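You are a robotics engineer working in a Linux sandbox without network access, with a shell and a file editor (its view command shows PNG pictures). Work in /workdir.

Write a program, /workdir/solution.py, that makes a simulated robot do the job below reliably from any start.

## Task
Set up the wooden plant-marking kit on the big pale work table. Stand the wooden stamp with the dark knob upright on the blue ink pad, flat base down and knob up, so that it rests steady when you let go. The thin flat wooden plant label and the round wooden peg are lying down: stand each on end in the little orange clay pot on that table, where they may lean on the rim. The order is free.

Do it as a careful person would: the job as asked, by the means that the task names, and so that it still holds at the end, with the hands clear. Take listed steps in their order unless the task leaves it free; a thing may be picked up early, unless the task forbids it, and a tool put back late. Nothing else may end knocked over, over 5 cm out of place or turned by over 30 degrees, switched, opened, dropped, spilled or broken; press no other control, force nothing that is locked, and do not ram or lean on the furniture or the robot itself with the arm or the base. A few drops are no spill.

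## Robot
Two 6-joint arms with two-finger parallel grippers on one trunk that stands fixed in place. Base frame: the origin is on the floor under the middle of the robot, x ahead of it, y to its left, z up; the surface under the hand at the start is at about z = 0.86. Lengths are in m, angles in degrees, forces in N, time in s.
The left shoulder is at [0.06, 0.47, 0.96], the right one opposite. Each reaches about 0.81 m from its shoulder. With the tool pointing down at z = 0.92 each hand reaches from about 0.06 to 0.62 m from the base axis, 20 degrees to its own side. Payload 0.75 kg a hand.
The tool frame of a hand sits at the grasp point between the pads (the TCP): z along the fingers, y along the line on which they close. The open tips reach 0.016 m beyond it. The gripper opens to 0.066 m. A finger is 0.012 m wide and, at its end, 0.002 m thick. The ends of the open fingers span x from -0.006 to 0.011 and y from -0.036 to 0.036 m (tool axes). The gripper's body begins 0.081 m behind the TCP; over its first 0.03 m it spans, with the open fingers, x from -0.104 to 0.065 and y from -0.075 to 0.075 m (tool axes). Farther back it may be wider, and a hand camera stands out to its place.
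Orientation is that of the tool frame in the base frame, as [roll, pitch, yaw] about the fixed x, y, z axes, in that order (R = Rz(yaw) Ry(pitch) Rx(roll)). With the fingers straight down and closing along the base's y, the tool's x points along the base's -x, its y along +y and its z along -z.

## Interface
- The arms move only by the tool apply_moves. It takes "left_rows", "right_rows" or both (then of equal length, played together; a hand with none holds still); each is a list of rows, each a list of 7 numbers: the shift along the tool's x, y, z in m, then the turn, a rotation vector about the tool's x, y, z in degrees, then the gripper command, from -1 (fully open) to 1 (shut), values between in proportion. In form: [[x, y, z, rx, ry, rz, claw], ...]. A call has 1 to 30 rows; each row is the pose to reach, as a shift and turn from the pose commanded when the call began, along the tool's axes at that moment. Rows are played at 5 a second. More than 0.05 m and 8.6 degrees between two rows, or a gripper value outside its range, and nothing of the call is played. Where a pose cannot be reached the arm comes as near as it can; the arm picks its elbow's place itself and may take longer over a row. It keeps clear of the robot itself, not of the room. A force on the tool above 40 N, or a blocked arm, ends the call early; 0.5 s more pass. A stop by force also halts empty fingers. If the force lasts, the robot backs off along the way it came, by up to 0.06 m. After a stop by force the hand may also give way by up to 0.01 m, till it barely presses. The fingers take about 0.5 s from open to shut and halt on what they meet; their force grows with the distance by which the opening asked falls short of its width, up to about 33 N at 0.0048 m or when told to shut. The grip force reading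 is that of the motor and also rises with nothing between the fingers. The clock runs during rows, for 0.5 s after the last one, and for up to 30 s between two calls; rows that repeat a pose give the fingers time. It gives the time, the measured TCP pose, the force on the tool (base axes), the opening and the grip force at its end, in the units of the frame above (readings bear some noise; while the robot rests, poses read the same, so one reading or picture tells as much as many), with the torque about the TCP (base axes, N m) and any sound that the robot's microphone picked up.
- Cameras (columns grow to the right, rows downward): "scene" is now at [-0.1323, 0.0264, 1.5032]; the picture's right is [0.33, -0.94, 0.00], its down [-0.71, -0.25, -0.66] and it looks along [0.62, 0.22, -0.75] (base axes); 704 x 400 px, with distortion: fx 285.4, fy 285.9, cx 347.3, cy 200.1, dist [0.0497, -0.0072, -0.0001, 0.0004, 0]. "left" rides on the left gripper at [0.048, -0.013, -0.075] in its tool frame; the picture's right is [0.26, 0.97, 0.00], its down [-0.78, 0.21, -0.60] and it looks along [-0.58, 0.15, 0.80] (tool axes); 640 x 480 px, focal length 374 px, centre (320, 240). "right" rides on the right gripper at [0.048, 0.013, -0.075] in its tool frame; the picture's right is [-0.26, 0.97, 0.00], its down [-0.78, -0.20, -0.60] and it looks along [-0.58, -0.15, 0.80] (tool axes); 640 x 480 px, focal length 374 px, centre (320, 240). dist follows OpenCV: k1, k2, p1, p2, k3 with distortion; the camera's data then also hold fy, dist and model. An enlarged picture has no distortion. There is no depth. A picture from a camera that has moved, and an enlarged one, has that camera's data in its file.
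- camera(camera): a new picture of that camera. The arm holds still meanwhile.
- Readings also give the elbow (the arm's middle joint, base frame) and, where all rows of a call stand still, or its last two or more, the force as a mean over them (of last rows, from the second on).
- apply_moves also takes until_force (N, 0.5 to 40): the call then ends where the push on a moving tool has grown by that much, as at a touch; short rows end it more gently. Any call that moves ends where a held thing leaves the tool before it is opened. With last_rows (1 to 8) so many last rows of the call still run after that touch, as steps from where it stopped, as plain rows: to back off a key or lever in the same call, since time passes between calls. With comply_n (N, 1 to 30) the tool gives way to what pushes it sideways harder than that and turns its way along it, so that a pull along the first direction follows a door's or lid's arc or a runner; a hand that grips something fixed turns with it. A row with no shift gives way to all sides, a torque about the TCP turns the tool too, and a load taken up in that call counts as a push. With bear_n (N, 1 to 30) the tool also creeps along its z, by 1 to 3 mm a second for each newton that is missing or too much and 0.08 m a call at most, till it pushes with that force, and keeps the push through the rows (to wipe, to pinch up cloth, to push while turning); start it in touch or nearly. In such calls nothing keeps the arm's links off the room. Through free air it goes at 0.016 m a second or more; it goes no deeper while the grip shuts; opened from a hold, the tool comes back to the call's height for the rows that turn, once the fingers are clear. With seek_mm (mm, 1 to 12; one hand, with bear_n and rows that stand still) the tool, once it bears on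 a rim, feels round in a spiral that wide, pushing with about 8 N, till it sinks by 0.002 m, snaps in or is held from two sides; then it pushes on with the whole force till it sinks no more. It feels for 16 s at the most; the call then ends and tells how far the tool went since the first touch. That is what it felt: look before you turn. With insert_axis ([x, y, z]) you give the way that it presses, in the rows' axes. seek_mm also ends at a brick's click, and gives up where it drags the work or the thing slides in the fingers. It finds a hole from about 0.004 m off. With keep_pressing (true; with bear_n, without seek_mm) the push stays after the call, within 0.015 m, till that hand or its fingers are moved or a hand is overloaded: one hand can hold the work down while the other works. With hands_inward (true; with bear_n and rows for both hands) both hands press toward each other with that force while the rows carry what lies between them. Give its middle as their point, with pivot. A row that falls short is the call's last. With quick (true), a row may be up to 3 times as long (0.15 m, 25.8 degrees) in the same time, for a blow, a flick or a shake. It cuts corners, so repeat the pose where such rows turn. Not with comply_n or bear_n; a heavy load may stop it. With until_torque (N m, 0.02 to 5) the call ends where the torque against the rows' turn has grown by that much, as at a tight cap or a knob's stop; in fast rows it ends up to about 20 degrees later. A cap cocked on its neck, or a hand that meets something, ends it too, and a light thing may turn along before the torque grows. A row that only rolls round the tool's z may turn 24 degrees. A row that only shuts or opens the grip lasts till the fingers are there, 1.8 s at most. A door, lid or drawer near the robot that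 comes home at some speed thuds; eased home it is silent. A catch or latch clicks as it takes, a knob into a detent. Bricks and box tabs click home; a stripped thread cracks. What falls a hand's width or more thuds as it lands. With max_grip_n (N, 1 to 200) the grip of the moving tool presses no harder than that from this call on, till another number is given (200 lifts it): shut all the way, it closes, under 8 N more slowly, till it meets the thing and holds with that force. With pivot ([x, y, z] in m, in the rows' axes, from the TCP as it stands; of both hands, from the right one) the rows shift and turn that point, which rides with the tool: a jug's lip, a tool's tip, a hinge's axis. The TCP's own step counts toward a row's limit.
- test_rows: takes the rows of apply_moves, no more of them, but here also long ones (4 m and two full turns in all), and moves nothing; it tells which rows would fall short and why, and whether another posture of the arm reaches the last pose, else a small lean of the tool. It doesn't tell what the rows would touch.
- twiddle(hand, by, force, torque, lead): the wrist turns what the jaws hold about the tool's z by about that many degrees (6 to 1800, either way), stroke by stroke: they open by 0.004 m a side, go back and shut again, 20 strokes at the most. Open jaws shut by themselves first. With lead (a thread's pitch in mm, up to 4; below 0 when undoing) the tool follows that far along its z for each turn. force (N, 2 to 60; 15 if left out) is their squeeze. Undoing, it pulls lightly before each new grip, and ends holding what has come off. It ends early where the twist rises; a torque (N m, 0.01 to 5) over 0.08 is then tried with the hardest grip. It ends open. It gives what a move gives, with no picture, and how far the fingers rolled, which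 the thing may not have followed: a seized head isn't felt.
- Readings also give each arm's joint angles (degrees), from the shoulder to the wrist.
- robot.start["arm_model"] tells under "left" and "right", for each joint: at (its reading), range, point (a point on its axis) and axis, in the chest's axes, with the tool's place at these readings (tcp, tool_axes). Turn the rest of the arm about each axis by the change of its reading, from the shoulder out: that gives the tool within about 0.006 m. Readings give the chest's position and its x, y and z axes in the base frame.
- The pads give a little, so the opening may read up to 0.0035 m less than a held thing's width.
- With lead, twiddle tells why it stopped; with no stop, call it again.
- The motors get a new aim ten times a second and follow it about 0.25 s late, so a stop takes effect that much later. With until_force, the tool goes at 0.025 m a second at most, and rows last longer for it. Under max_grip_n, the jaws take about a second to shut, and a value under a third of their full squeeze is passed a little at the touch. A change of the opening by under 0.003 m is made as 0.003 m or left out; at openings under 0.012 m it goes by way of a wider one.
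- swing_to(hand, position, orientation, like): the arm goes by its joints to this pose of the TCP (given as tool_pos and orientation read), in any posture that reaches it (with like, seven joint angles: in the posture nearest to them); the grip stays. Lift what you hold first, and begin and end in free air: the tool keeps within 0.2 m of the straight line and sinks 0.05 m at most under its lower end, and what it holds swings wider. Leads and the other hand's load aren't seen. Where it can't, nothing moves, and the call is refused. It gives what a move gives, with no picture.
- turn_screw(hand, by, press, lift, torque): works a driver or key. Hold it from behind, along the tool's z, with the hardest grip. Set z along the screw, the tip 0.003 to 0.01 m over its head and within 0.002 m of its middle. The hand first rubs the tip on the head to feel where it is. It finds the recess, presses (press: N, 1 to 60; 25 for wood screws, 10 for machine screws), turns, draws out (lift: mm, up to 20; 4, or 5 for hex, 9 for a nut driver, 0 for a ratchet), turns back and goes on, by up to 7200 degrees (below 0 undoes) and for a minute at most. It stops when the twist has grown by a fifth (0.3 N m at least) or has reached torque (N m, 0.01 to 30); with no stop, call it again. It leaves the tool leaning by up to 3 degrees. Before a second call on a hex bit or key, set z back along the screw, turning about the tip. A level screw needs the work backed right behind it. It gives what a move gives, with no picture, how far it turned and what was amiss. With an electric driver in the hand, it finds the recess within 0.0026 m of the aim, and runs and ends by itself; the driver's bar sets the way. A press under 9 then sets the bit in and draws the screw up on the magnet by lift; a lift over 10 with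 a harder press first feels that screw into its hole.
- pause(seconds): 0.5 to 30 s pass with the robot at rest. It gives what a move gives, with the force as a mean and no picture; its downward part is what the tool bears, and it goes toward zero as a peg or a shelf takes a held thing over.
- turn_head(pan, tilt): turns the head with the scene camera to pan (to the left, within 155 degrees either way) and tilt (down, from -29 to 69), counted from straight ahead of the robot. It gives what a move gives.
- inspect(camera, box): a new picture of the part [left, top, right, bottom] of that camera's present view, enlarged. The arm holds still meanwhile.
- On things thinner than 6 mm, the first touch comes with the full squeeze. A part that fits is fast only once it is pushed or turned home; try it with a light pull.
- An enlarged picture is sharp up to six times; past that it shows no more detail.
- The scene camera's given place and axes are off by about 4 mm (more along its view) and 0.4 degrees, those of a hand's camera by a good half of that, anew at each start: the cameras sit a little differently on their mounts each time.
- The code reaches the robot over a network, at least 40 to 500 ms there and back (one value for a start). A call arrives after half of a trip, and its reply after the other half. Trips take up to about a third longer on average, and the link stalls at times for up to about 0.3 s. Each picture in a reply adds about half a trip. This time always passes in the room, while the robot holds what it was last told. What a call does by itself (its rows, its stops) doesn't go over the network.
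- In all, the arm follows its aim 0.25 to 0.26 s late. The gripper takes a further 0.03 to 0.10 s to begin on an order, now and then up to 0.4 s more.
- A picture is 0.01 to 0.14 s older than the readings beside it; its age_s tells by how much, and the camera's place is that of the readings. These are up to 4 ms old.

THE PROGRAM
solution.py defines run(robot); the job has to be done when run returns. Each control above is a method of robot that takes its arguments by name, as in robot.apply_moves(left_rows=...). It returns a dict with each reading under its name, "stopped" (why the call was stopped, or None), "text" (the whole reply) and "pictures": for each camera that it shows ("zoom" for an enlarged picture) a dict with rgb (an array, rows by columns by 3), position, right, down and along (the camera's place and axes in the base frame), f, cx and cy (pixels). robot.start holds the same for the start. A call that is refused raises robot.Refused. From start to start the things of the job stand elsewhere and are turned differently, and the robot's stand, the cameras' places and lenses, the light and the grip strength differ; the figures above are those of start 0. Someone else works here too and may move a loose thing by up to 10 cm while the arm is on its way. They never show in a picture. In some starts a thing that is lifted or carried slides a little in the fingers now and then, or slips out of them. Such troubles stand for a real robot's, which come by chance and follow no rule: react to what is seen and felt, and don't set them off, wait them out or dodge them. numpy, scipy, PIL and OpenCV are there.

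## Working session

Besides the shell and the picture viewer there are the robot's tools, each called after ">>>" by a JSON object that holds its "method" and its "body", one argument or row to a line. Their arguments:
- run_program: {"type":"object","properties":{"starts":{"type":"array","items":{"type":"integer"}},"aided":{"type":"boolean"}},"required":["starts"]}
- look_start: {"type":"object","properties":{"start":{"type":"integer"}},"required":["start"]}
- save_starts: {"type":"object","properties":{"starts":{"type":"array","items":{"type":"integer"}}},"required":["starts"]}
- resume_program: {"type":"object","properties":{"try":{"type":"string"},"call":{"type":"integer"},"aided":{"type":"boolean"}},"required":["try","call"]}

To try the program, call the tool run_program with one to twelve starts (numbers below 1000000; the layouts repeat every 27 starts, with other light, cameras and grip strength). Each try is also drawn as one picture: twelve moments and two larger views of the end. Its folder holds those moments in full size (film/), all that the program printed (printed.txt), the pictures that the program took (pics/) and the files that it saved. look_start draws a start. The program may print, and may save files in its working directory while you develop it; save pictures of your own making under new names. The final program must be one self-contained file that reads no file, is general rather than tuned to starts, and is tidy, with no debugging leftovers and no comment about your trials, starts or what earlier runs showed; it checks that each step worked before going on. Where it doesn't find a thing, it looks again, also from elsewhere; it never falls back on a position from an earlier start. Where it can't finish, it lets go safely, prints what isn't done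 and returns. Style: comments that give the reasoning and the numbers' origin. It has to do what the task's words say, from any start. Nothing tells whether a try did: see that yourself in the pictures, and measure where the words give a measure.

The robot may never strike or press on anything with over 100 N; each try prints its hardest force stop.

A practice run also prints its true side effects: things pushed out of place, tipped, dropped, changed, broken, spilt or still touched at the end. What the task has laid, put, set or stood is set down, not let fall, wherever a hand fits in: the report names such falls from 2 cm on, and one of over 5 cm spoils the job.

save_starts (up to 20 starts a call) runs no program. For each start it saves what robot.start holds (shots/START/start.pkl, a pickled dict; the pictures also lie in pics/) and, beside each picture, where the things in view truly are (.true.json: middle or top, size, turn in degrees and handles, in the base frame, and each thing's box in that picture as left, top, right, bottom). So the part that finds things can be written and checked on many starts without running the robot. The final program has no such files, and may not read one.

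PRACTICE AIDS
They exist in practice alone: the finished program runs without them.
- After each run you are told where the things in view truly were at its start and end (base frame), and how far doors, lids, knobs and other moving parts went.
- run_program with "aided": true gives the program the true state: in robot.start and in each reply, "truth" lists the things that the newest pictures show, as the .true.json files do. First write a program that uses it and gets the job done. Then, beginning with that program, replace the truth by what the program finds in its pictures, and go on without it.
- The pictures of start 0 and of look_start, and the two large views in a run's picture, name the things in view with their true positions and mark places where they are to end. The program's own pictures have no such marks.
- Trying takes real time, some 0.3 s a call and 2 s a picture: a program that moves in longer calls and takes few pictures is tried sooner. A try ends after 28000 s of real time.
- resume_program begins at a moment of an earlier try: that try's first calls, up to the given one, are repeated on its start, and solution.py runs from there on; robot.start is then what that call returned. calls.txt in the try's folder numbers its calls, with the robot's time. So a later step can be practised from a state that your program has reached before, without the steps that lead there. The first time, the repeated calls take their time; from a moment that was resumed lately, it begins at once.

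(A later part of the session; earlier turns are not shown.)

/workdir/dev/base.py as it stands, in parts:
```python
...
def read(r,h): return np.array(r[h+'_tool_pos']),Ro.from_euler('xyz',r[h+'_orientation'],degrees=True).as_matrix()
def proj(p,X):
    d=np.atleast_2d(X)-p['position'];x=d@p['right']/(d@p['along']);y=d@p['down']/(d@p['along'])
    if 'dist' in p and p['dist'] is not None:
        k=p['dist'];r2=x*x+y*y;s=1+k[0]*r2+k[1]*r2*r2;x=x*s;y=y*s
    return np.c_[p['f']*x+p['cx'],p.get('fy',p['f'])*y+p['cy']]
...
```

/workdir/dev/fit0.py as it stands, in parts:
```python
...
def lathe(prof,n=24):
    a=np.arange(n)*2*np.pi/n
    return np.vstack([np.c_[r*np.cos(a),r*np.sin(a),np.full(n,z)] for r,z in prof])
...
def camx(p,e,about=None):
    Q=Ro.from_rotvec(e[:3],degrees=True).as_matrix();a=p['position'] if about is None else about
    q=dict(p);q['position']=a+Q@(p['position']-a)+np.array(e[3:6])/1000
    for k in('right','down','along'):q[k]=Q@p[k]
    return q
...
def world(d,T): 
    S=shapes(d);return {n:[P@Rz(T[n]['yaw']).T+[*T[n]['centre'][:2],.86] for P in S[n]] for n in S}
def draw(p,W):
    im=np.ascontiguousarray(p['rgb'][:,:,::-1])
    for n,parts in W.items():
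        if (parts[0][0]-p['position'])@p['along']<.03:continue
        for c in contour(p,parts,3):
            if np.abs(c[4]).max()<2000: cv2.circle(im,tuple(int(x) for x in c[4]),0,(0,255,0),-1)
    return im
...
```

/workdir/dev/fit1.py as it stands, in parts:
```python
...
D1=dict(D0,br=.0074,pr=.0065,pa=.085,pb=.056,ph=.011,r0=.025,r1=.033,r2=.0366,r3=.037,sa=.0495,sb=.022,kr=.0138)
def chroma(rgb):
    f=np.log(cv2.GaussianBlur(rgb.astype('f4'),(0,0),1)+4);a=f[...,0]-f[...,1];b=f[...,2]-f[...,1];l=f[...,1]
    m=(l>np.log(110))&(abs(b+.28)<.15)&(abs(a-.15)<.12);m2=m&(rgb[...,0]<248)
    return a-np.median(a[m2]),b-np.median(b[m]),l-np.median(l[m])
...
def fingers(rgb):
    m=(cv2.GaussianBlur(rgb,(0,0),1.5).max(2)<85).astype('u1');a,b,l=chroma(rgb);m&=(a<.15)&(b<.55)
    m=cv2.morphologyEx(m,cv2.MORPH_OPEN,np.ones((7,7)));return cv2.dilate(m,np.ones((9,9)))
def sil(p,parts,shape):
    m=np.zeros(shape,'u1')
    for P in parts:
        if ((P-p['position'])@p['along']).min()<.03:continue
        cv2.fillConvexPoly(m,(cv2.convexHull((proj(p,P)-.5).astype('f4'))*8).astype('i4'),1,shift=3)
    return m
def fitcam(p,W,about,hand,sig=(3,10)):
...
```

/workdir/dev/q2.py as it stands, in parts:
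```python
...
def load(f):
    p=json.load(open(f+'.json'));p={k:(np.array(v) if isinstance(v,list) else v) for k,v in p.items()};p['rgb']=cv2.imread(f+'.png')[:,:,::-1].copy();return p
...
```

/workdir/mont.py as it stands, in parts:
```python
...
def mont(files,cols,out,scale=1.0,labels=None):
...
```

View /workdir/v/a.png

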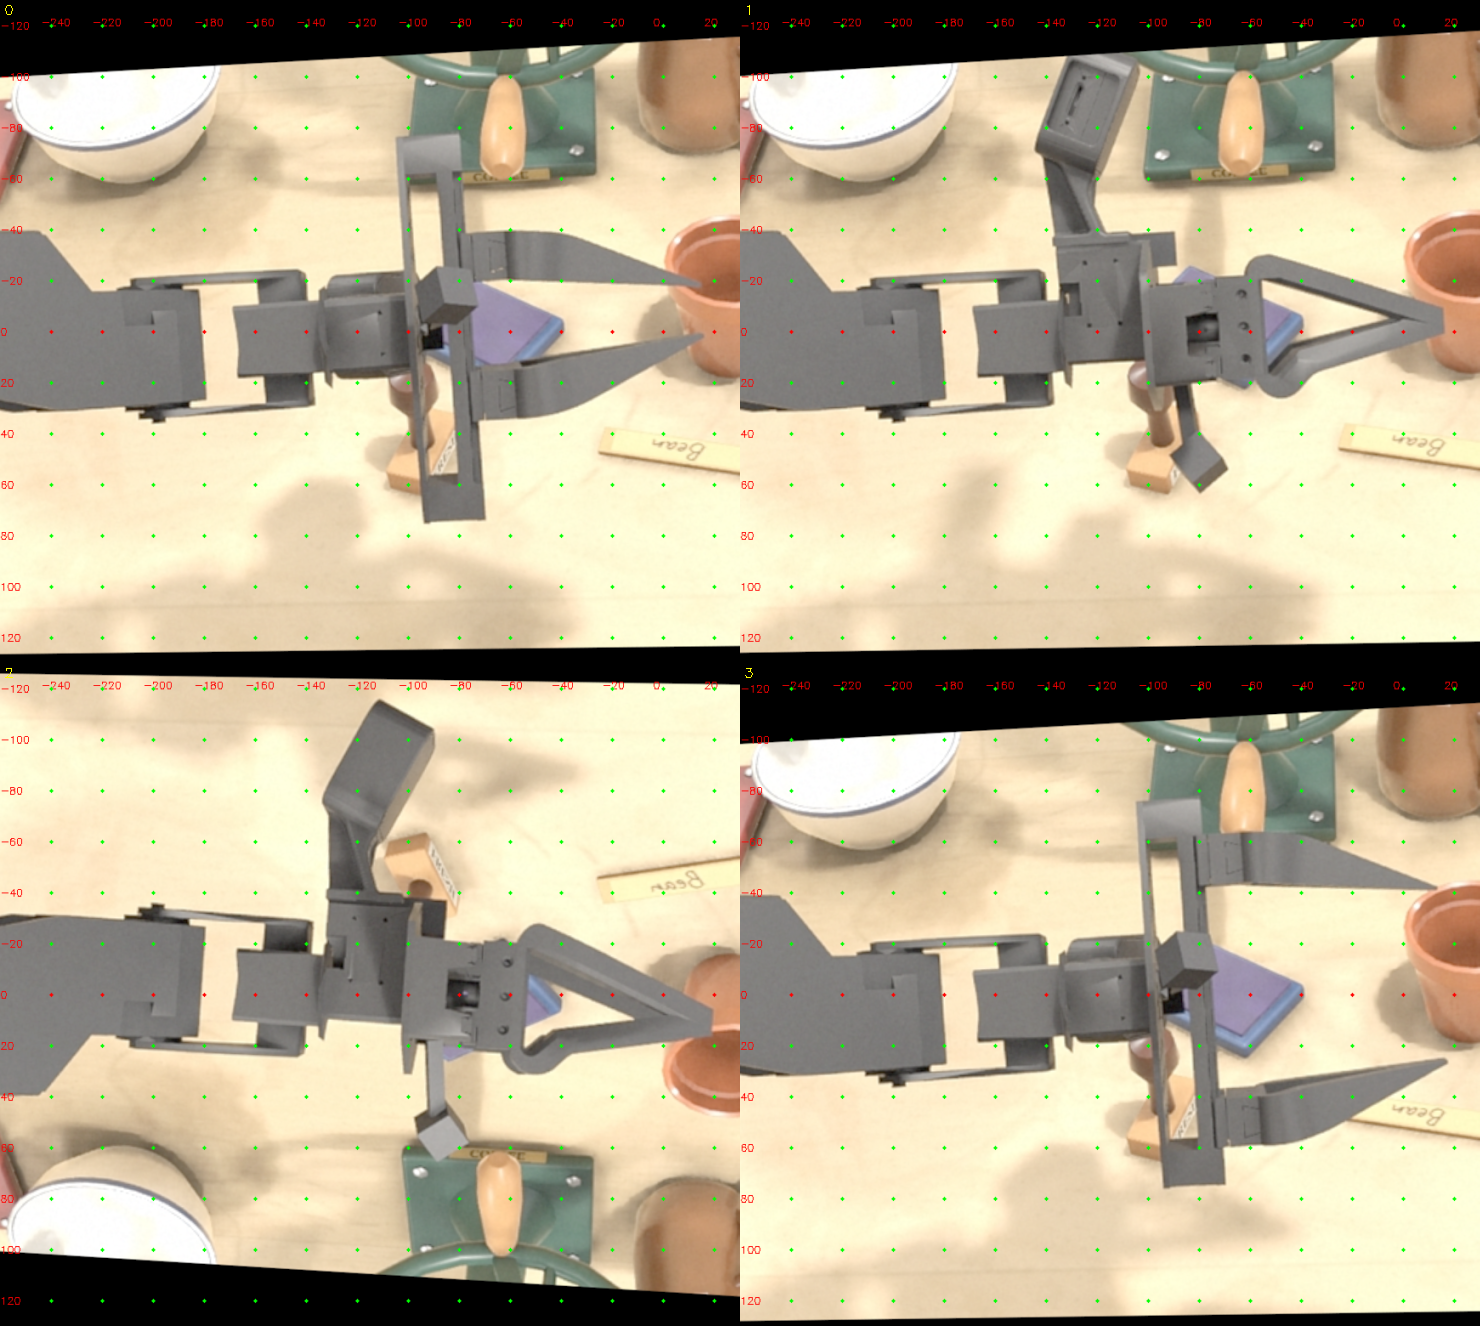

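```bash
cd /workdir; cat > dev/q6.py <<'E'
import sys;sys.path.insert(0,'dev');sys.path.insert(0,'.')
from fit1 import *
log=pickle.load(open('runs/006_start17/log.pkl','rb'));W=world(D1,log[-1]['truth'])
def bx(x0,x1,y0,y1,z0,z1): return np.array([[x,y,z] for x in(x0,x1) for y in(y0,y1) for z in(z0,z1)])
def cx(x0,x1,y,z,r): return lathe([(r,x0),(r,x1)])[:,[2,0,1]]+[0,y,z]
def cz(x,y,prof): return lathe(prof)+[x,y,0]
cof=[cx(.628,.642,0,1.06,.102),cx(.55,.635,0,.965,.013),bx(.65,.77,-.055,.055,.86,.872),cz(.71,0,[(.03,1.14),(.08,1.24)]),cx(.615,.75,0,1.06,.015),cx(.66,.76,0,1.06,.05)]
gra=[bx(.625,.645,-.025,.015,.92,1.06),cx(.55,.635,0,.925,.013),bx(.65,.77,-.055,.055,.86,.872),cz(.71,0,[(.03,1.14),(.08,1.24)]),cx(.615,.75,0,1.06,.015),cx(.66,.76,0,1.06,.05)]
oth=[cz(.71,.325,[(.04,.86),(.07,.921)]),cz(.705,-.06,[(.04,.86),(.04,.953)]),cz(.65,-.3,[(.036,.86),(.036,.96)]),cz(.65,-.3,[(.052,1.0),(.052,1.12)]),bx(.61,.69,-.555,-.485,.86,.9),bx(.6,.7,-.335,-.265,1.15,1.23)]
O=[P+[0,.06,0] for P in cof]+[P+[0,.46,0] for P in gra]+oth
ims=[]
for k in (1,2,7,8,9,10):
    e=log[k];p=e['pic'];h=e['cam']
    if h=='scene':q=camx(p,[-.2,.05,-.15,-1.5,-1,1])
    else:
        about=read(e['read'],h)[0];o=fitcam(p,W,about,True);print(o[:4]);q=camx(p,o[0],about)
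    im=draw(q,W)
    for P in O:
        if ((P-q['position'])@q['along']).min()>.03: cv2.polylines(im,[cv2.convexHull(proj(q,P).astype('f4')).astype('i4')],True,(255,255,0),1,cv2.LINE_AA)
    ims.append(im)
mont(ims,3,'v/a.png',.95)
E
python3 dev/q6.py
```

```text
(array([ 1.2326,  1.2165, -1.8847, -0.8663,  0.1405,  0.7301]), array([0.701 , 0.8184, 0.3724, 3.8779, 2.8059, 3.3955]), np.float64(0.26637419842347), {' peg': 50, ' pad': 1, 'abel': 62, 'tamp': 3, ' pot': 49})
(array([ 0.8533,  1.0748, -1.9978, -0.091 ,  0.2715,  0.6979]), array([0.8254, 0.7901, 0.3541, 2.7263, 2.6953, 2.5733]), np.float64(0.7375995209298819), {' pot': 51, ' peg': 80, 'abel': 21})
(array([ 0.1789,  0.5699, -2.4019, -3.8658,  1.3714,  1.0238]), array([1.0748, 1.3431, 0.4681, 6.0618, 4.5048, 8.2252]), np.float64(0.5219974104633065), {'tamp': 30, ' pot': 20})
(array([ 3.1882,  4.5422, -2.2209,  3.8712, -2.2717,  5.5926]), array([0.6105, 0.5655, 0.4014, 1.7736, 2.3395, 3.4341]), np.float64(0.3559601546765602), {'tamp': 17, ' pot': 10, ' pad': 38})
```

View /workdir/v/a.png

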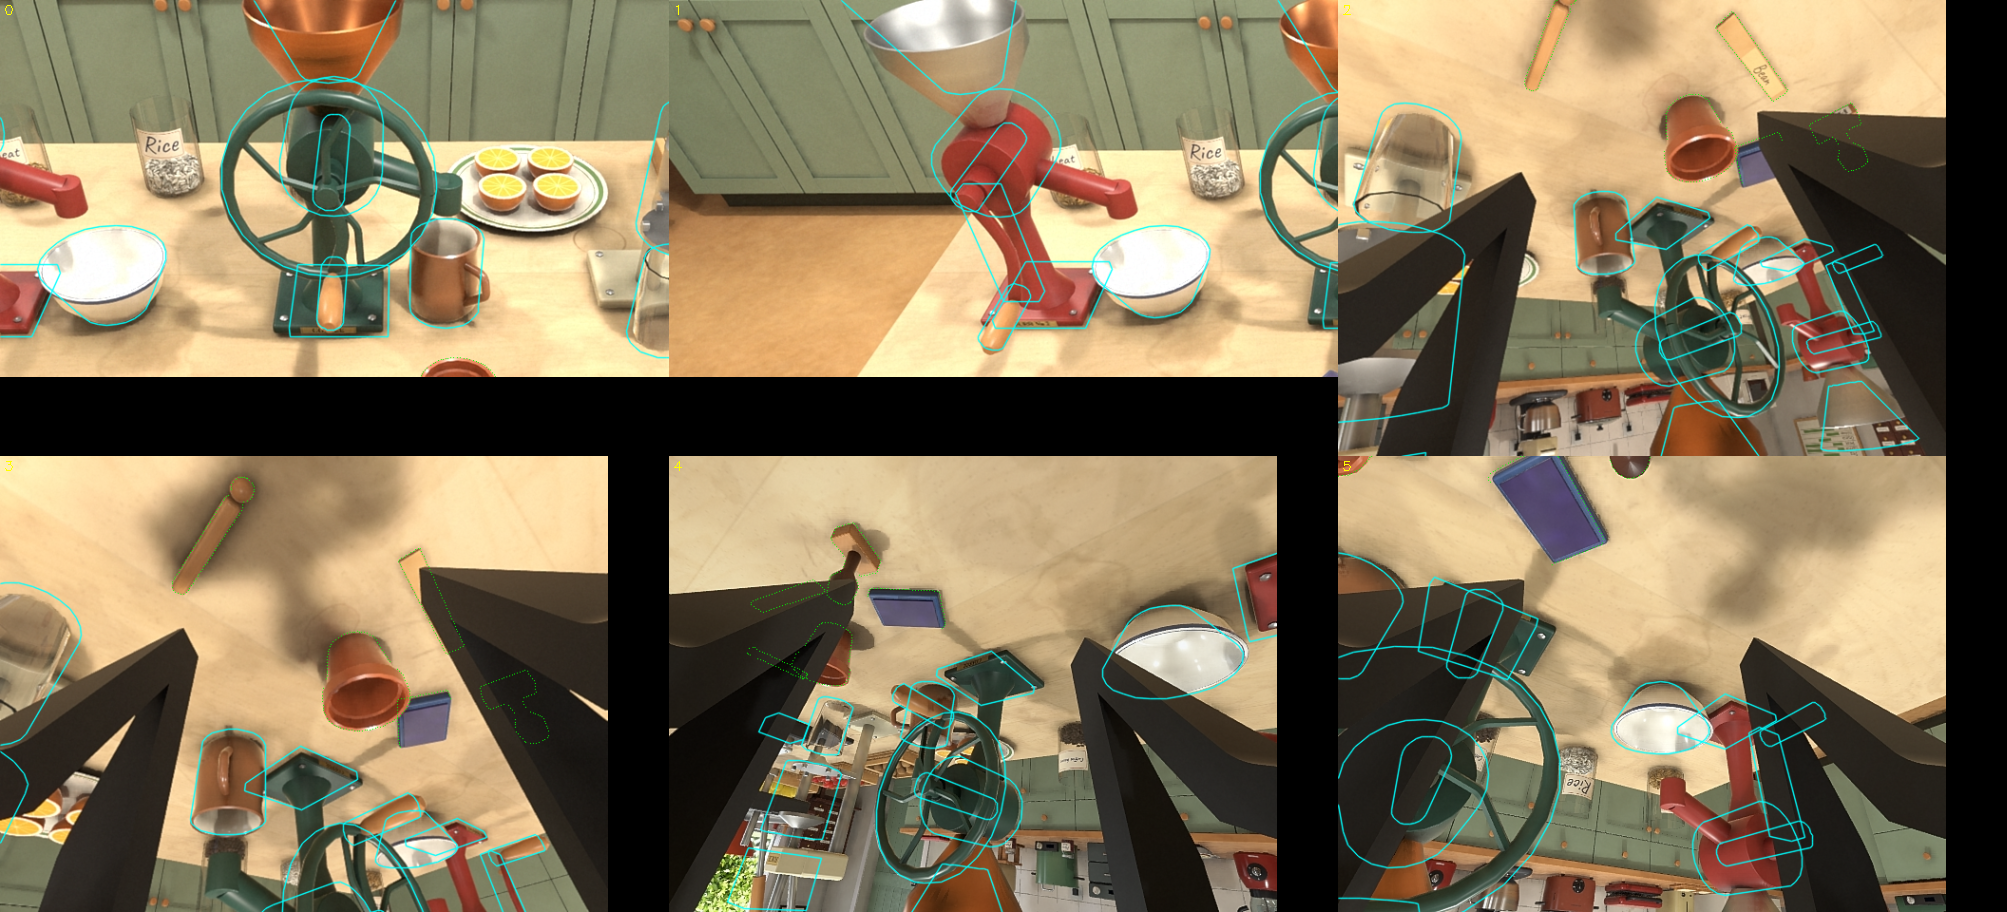

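```bash
cd /workdir; cat > dev/q7.py <<'E'
import sys;sys.path.insert(0,'dev');sys.path.insert(0,'.')
from fit1 import *
np.set_printoptions(precision=2)
S={}
for s in [0,17,23,9]:
    log=pickle.load(open(f'runs/005_start{s}/log.pkl','rb'));W=world(D1,log[-1]['truth'])
    for k,e in enumerate(log):
        if k==0:continue
        p=e['pic'];h=e['cam'];about=read(e['read'],h)[0] if h!='scene' else p['position']
        o=fitcam(p,W,about,h!='scene',(3,10) if h!='scene' else(.4,4))
        if o is None or o[2]>.75:continue
        q=camx(p,o[0],about);F=np.dstack(chroma(p['rgb']));bad=fingers(p['rgb']);sh=bad.shape
        al=sum(sil(q,W[n],sh) for n in W)>0
        for n in W:
            parts=[W[n][:1],W[n][1:]] if n=='rubber stamp' else [W[n]]
            for i,P in enumerate(parts):
                m=sil(q,P,sh)
                if n=='rubber stamp' and i==0:m&=1-cv2.dilate(sil(q,parts[1],sh),np.ones((3,3)))
                m=(cv2.erode(m,np.ones((5,5)))>0)&(bad==0)
                if m.sum()>40:S.setdefault((n,i),[]).append(np.percentile(F[m],[5,50,95],axis=0))
        ring=(cv2.dilate(al.astype('u1'),np.ones((25,25)))>0)&~(cv2.dilate(al.astype('u1'),np.ones((7,7)))>0)&(bad==0)
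        S.setdefault('ring',[]).append(np.percentile(F[ring],[5,50,95],axis=0))
        if h!='scene':S.setdefault('finger',[]).append(np.percentile(F[cv2.erode(bad,np.ones((15,15)))>0],[1,50,99],axis=0))
for n,v in S.items():
    v=np.array(v);print(n,len(v))
    for c in range(3):print('   ','abl'[c],'p5',np.percentile(v[:,0,c],[10,50]),'med',np.percentile(v[:,1,c],[2,50,98]),'p95',np.percentile(v[:,2,c],[50,90]))
for k in(1,):
    log=pickle.load(open('runs/006_start17/log.pkl','rb'));p=log[1]['pic'];F=np.dstack(chroma(p['rgb']))
    print('green',F[320,305],F[340,390],'handle',F[320,348],'red',F[330,20],'mug',F[300,460],'cupboard',F[100,100])
E
python3 dev/q7.py
```

```text
('plant label', 0) 44
    a p5 [-0.05  0.01] med [-0.06  0.03  0.07] p95 [0.1  0.12]
    b p5 [-0.18 -0.15] med [-0.16 -0.11 -0.08] p95 [-0.08 -0.04]
    l p5 [-0.51 -0.25] med [-0.31 -0.07  0.02] p95 [0.06 0.12]
('ink pad', 0) 32
    a p5 [-0.33 -0.3 ] med [-0.25 -0.05  0.04] p95 [0.   0.05]
    b p5 [-0.02  0.36] med [0.41 0.56 0.7 ] p95 [0.61 0.72]
    l p5 [-1.31 -1.15] med [-1.25 -0.93 -0.58] p95 [-0.64 -0.14]
('seedling pot', 0) 44
    a p5 [0.16 0.23] med [0.35 0.49 0.61] p95 [0.66 0.8 ]
    b p5 [-0.52 -0.38] med [-0.3  -0.2  -0.12] p95 [-0.03  0.13]
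    l p5 [-1.98 -1.59] med [-1.61 -1.03 -0.62] p95 [-0.51 -0.37]
('rubber stamp', 0) 35
    a p5 [-0.04  0.09] med [0.07 0.18 0.23] p95 [0.23 0.27]
    b p5 [-0.3  -0.22] med [-0.23 -0.18 -0.01] p95 [-0.05  0.07]
    l p5 [-1.02 -0.76] med [-0.85 -0.41 -0.25] p95 [-0.24 -0.13]
('rubber stamp', 1) 32
    a p5 [-0.02  0.06] med [0.16 0.22 0.32] p95 [0.31 0.35]
    b p5 [-0.22 -0.17] med [-0.17 -0.01  0.07] p95 [0.16 0.2 ]
    l p5 [-1.65 -1.5 ] med [-1.45 -1.15 -0.95] p95 [-0.58 -0.3 ]
ring 45
    a p5 [-0.07 -0.01] med [-0.02  0.    0.01] p95 [0.04 0.05]
    b p5 [-0.05 -0.04] med [-0.01 -0.    0.  ] p95 [0.02 0.02]
    l p5 [-0.7  -0.48] med [-0.11 -0.04  0.02] p95 [0.07 0.09]
('dolly peg', 0) 36
    a p5 [0.08 0.13] med [0.11 0.17 0.28] p95 [0.24 0.31]
    b p5 [-0.39 -0.25] med [-0.3  -0.19 -0.09] p95 [-0.13 -0.05]
    l p5 [-1.19 -0.71] med [-0.89 -0.29 -0.07] p95 [-0.14 -0.03]
finger 37
    a p5 [-0.46 -0.39] med [-0.13 -0.05 -0.01] p95 [0.07 0.11]
    b p5 [-0.11 -0.06] med [0.06 0.13 0.24] p95 [0.27 0.28]
    l p5 [-2.63 -2.33] med [-1.75 -1.57 -1.25] p95 [-0.9  -0.81]
green [-0.4   0.14 -0.9 ] [-0.34  0.13 -1.26] handle [ 0.15 -0.21 -0.1 ] red [ 0.54  0.19 -0.81] mug [ 0.26 -0.17 -0.69] cupboard [-0.18  0.03 -0.34]
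```

```bash
cd /workdir && ls && ls dev runs && cat dev/base.py dev/kin0.py
```

```text
dev
mont.py
pics
runs
shots
show.py
solution.py
start0
v
dev:
base.py
e1.py
e2.py
e3.py
e4.py
errs.pkl
fit0.py
fit1.py
kin0.py
q1.py
q2.py
q3.py
q4.py
q5.py
q6.py
q7.py

runs:
003_start0
004_start0
005_start0
005_start17
005_start23
005_start9
006_start17
import numpy as np, cv2, time, pickle
from scipy.spatial.transform import Rotation as Ro
np.set_printoptions(precision=4,suppress=True,linewidth=200)
def Rz(a): a=np.radians(a);c,s=np.cos(a),np.sin(a);return np.array([[c,-s,0],[s,c,0],[0,0,1.]])
def Ry(a): a=np.radians(a);c,s=np.cos(a),np.sin(a);return np.array([[c,0,s],[0,1,0],[-s,0,c]])
def Rx(a): a=np.radians(a);c,s=np.cos(a),np.sin(a);return np.array([[1,0,0],[0,c,-s],[0,s,c]])
def ori(az,tilt): return Rz(az)@Ry(180-tilt)
def read(r,h): return np.array(r[h+'_tool_pos']),Ro.from_euler('xyz',r[h+'_orientation'],degrees=True).as_matrix()
def proj(p,X):
    d=np.atleast_2d(X)-p['position'];x=d@p['right']/(d@p['along']);y=d@p['down']/(d@p['along'])
    if 'dist' in p and p['dist'] is not None:
        k=p['dist'];r2=x*x+y*y;s=1+k[0]*r2+k[1]*r2*r2;x=x*s;y=y*s
    return np.c_[p['f']*x+p['cx'],p.get('fy',p['f'])*y+p['cy']]
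class Arm:
    def __init__(s,robot,h):
        s.r=robot;s.h=h;s.p,s.R=read(robot.start,h);s.g=-1;s.last=robot.start
    def go(s,p=None,R=None,g=None,step=0.04,hold=0,**kw):
        p=s.p if p is None else np.array(p,float);R=s.R if R is None else R;g=s.g if g is None else g
        dp=s.R.T@(p-s.p);rv=Ro.from_matrix(s.R.T@R).as_rotvec(degrees=True)
        n=max(1,int(np.ceil(max(np.linalg.norm(dp)/step,np.linalg.norm(rv)/7))))
        rows=[list(dp*k/n)+list(rv*k/n)+[g] for k in range(1,n+1)];rows+=[rows[-1]]*hold
        rep=getattr(s.r,'apply_moves')(**{s.h+'_rows':[[float(x) for x in r] for r in rows]},**kw)
        s.p,s.R,s.g=p,R,g;s.last=rep
        q,Q=read(rep,s.h)
        print(s.h,'t',rep['clock'],'cmd',p,'err mm',(q-p)*1000,'deg',Ro.from_matrix(Q@R.T).as_rotvec(degrees=True).round(1),'F',rep[s.h+'_wrist_force'],'open',rep[s.h+'_opening'],rep[s.h+'_grasp_force'],'stop',rep['stopped'],list(rep['pictures']))
        return rep
L1,L2,L3,OFF=np.hypot(.3,.06),.3,.2,np.degrees(np.arctan2(.06,.3))
def shoulder(h): return np.array([.06,.47 if h=='left' else -.47,.96])
def fk(h,q):
    s=-1 if h=='left' else 1
    A=Rz(s*q[0]);e=shoulder(h)+A@Ry(q[1]+OFF)@[0,0,L1];B=A@Ry(q[1]+q[2]);w=e+B[:,2]*L2
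    R=B@Rz(s*q[3])@Ry(q[4])@Rz(s*q[5]);return w+R[:,2]*L3,R
def ik(h,p,R):
    s=-1 if h=='left' else 1
    w=p-R[:,2]*L3-shoulder(h);r=np.hypot(*w[:2]);d=np.linalg.norm(w)
    if d>L1+L2-.002:return None
    az=np.degrees(np.arctan2(w[1],w[0]));a=np.degrees(np.arctan2(r,w[2]))
    up=a-np.degrees(np.arccos((L1**2+d*d-L2**2)/(2*L1*d)));fo=a+np.degrees(np.arccos((L2**2+d*d-L1**2)/(2*L2*d)))
    M=(Rz(az)@Ry(fo)).T@R
    return np.array([s*az,up-OFF,fo-up+OFF,s*np.degrees(np.arctan2(M[1,2],M[0,2])),np.degrees(np.arccos(M[2,2])),s*np.degrees(np.arctan2(M[2,1],-M[2,0]))])
def joints(r,h): return np.delete(r[h+'_joint angles'],2)
def ok(q): return q is not None and abs(q[3])<100 and 12<q[4]<122 and abs(q[5])<170 and q[1]<66 and q[2]>18
def goq(A,q,g=None):
    q0=ik(A.h,A.p,A.R);g=A.g if g is None else g
    for n in range(2,90):
        P=[fk(A.h,q0+(q-q0)*k/n) for k in range(n+1)]
        if all(np.linalg.norm(a[0]-b[0])<.045 and Ro.from_matrix(a[1].T@b[1]).magnitude()<np.radians(8) for a,b in zip(P,P[1:])):break
    P=P[1:]
    while P:
        rows=[[*map(float,A.R.T@(p-A.p)),*map(float,Ro.from_matrix(A.R.T@R).as_rotvec(degrees=True)),g] for p,R in P[:20]]
        A.last=A.r.apply_moves(**{A.h+'_rows':rows});A.p,A.R=P[:20][-1];P=P[20:];A.g=g
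    print(A.h,'q',q.round(1),'dq',(joints(A.last,A.h)-q).round(1),'dir',np.sign(q-q0),A.last['stopped'])
```

```bash
cd /workdir && cat dev/fit1.py && cat mont.py
```

```text
import sys,json;sys.path.insert(0,'dev');sys.path.insert(0,'.')
from fit0 import *
exec(open('dev/kin0.py').read())
D1=dict(D0,br=.0074,pr=.0065,pa=.085,pb=.056,ph=.011,r0=.025,r1=.033,r2=.0366,r3=.037,sa=.0495,sb=.022,kr=.0138)
def chroma(rgb):
    f=np.log(cv2.GaussianBlur(rgb.astype('f4'),(0,0),1)+4);a=f[...,0]-f[...,1];b=f[...,2]-f[...,1];l=f[...,1]
    m=(l>np.log(110))&(abs(b+.28)<.15)&(abs(a-.15)<.12);m2=m&(rgb[...,0]<248)
    return a-np.median(a[m2]),b-np.median(b[m]),l-np.median(l[m])
def ramp(x,a,b): return np.clip((x-a)/(b-a),0,1)
def maps(rgb):
    a,b,l=chroma(rgb)
    wood=ramp(a-b,.05,.25)
    return {'ink pad':ramp(b,.1,.5)*(cv2.dilate((b>.6).astype('u1'),np.ones((9,9)))),'seedling pot':ramp(a,.05,.35),'dolly peg':wood,'plant label':ramp(-b,.02,.1),
     'rubber stamp':np.maximum(ramp(a,.03,.15),0)},(a,b,l)
def fingers(rgb):
    m=(cv2.GaussianBlur(rgb,(0,0),1.5).max(2)<85).astype('u1');a,b,l=chroma(rgb);m&=(a<.15)&(b<.55)
    m=cv2.morphologyEx(m,cv2.MORPH_OPEN,np.ones((7,7)));return cv2.dilate(m,np.ones((9,9)))
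def sil(p,parts,shape):
    m=np.zeros(shape,'u1')
    for P in parts:
        if ((P-p['position'])@p['along']).min()<.03:continue
        cv2.fillConvexPoly(m,(cv2.convexHull((proj(p,P)-.5).astype('f4'))*8).astype('i4'),1,shift=3)
    return m
def fitcam(p,W,about,hand,sig=(3,10)):
    M,_=maps(p['rgb']);bad=fingers(p['rgb']) if hand else np.zeros(p['rgb'].shape[:2],'u1');sh=bad.shape;S=70
    tot=0
    for n in W:
        m=sil(dict(p,cx=p['cx']+S,cy=p['cy']+S),W[n],(sh[0]+2*S,sh[1]+2*S)).astype('f4');ring=cv2.dilate(m,np.ones((15,15)))-m
        if m.sum()==0:continue
        k=cv2.GaussianBlur(m/m.sum()-ring/ring.sum(),(0,0),3)
        tot=tot+cv2.matchTemplate(k,(M[n]*(1-bad)).astype('f4'),cv2.TM_CCORR)
    if np.isscalar(tot):return None
    j,i=np.unravel_index(tot.argmax(),tot.shape);du,dv=S-i,S-j
    x=np.zeros(6);rv=np.degrees((-du*p['down']+dv*p['right'])/p['f']);x[:3]=rv
    x[3:]=1000*((p['position']-about)-Ro.from_rotvec(rv,degrees=True).apply(p['position']-about))
    for rng in [20,20,14,14,12,10,8,8,6,6,4,4,3,3]:
        q=camx(p,x,about);X=[];N=[];Tt=[];nm=[]
        for n in W:
            if ((np.vstack(W[n])-q['position'])@q['along']).min()<.03:continue
            C=[c for c in contour(q,W[n]) if 0<c[4][0]<sh[1] and 0<c[4][1]<sh[0]]
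            if not C:continue
            u=np.array([c[4] for c in C]);nn=np.array([c[5] for c in C]);s=np.arange(-rng,rng+.1,.5);P=u[:,None]+s[None,:,None]*nn[:,None]
            V=map_coordinates(M[n],[P[...,1]-.5,P[...,0]-.5],order=1,mode='nearest');B=map_coordinates(bad,[P[...,1],P[...,0]],order=0,cval=1).max(1)
            c=np.cumsum(V-.5,1);k=c.argmax(1);g=(B==0)&(k>0)&(k<len(s)-1)
            for cc,kk,gg in zip(C,k,g):
                if gg: X.append((1-cc[3])*W[n][cc[0]][cc[1]]+cc[3]*W[n][cc[0]][cc[2]]);N.append(cc[5]);Tt.append(cc[4]+(s[kk]+.25)*cc[5]);nm.append(n)
        if len(X)<10:return None
        X,N,Tt=map(np.array,(X,N,Tt));f=lambda x:((proj(camx(p,x,about),X)-Tt)*N).sum(1)
        for _ in range(3):
            r=f(x);J=np.array([(f(x+e*.01)-r)/.01 for e in np.eye(6)]).T;w=1/(1+(r/(rng/3))**2)/9
            P0=np.diag([1/sig[0]**2]*3+[1/sig[1]**2]*3);H=J.T@(J*w[:,None])+P0;x=x-np.linalg.solve(H,J.T@(w*r)+P0@x)
    return x,np.sqrt(np.diag(np.linalg.inv(H))),np.median(abs(r)),{n[-4:]:nm.count(n) for n in set(nm)},H
if __name__=='__main__':
    np.set_printoptions(precision=1)
    ims=[];out=[]
    for s in [0,17,23,9]:
        log=pickle.load(open(f'runs/005_start{s}/log.pkl','rb'));W=world(D1,log[-1]['truth'])
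        for k,e in enumerate(log):
            if k==0:continue
            p=e['pic'];h=e['cam']
            about=read(e['read'],h)[0] if h!='scene' else p['position']
            o=fitcam(p,W,about,h!='scene',(3,10) if h!='scene' else(.4,4))
            if o is None:continue
            x=o[0];R=read(e['read'],h)[1] if h!='scene' else np.eye(3)
            print(s,h[0],k,'rot',x[:3],'tr',x[3:],'tool rot',R.T@x[:3],'sd',o[1][:3].max().round(1),o[1][3:].max().round(1),round(o[2],1),len(o[3]),joints(e['read'],h).round() if h!='scene' else '')
            if h!='scene':out.append((s,h,joints(e["read"],h),x,o[4],o[2]))
            if s==17 and k>2:ims.append(draw(camx(p,x,about),W))
    pickle.dump(out,open('dev/errs.pkl','wb'))
    mont(ims[:9],3,'v/a.png',.9)
import sys,cv2,numpy as np
def mont(files,cols,out,scale=1.0,labels=None):
    ims=[]
    for k,f in enumerate(files):
        im=cv2.imread(f) if isinstance(f,str) else f
        im=cv2.resize(im,None,fx=scale,fy=scale,interpolation=cv2.INTER_AREA if scale<1 else cv2.INTER_CUBIC)
        lab=labels[k] if labels else (f[-30:] if isinstance(f,str) else str(k))
        cv2.putText(im,lab,(4,14),0,0.45,(0,255,255),1)
        ims.append(im)
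    h=max(i.shape[0] for i in ims);w=max(i.shape[1] for i in ims)
    rows=(len(ims)+cols-1)//cols
    M=np.zeros((rows*h,cols*w,3),np.uint8)
    for k,i in enumerate(ims): M[k//cols*h:k//cols*h+i.shape[0],k%cols*w:k%cols*w+i.shape[1]]=i
    cv2.imwrite(out,M)
if __name__=='__main__':
    mont(sys.argv[4:],int(sys.argv[2]),sys.argv[1],float(sys.argv[3]))
```

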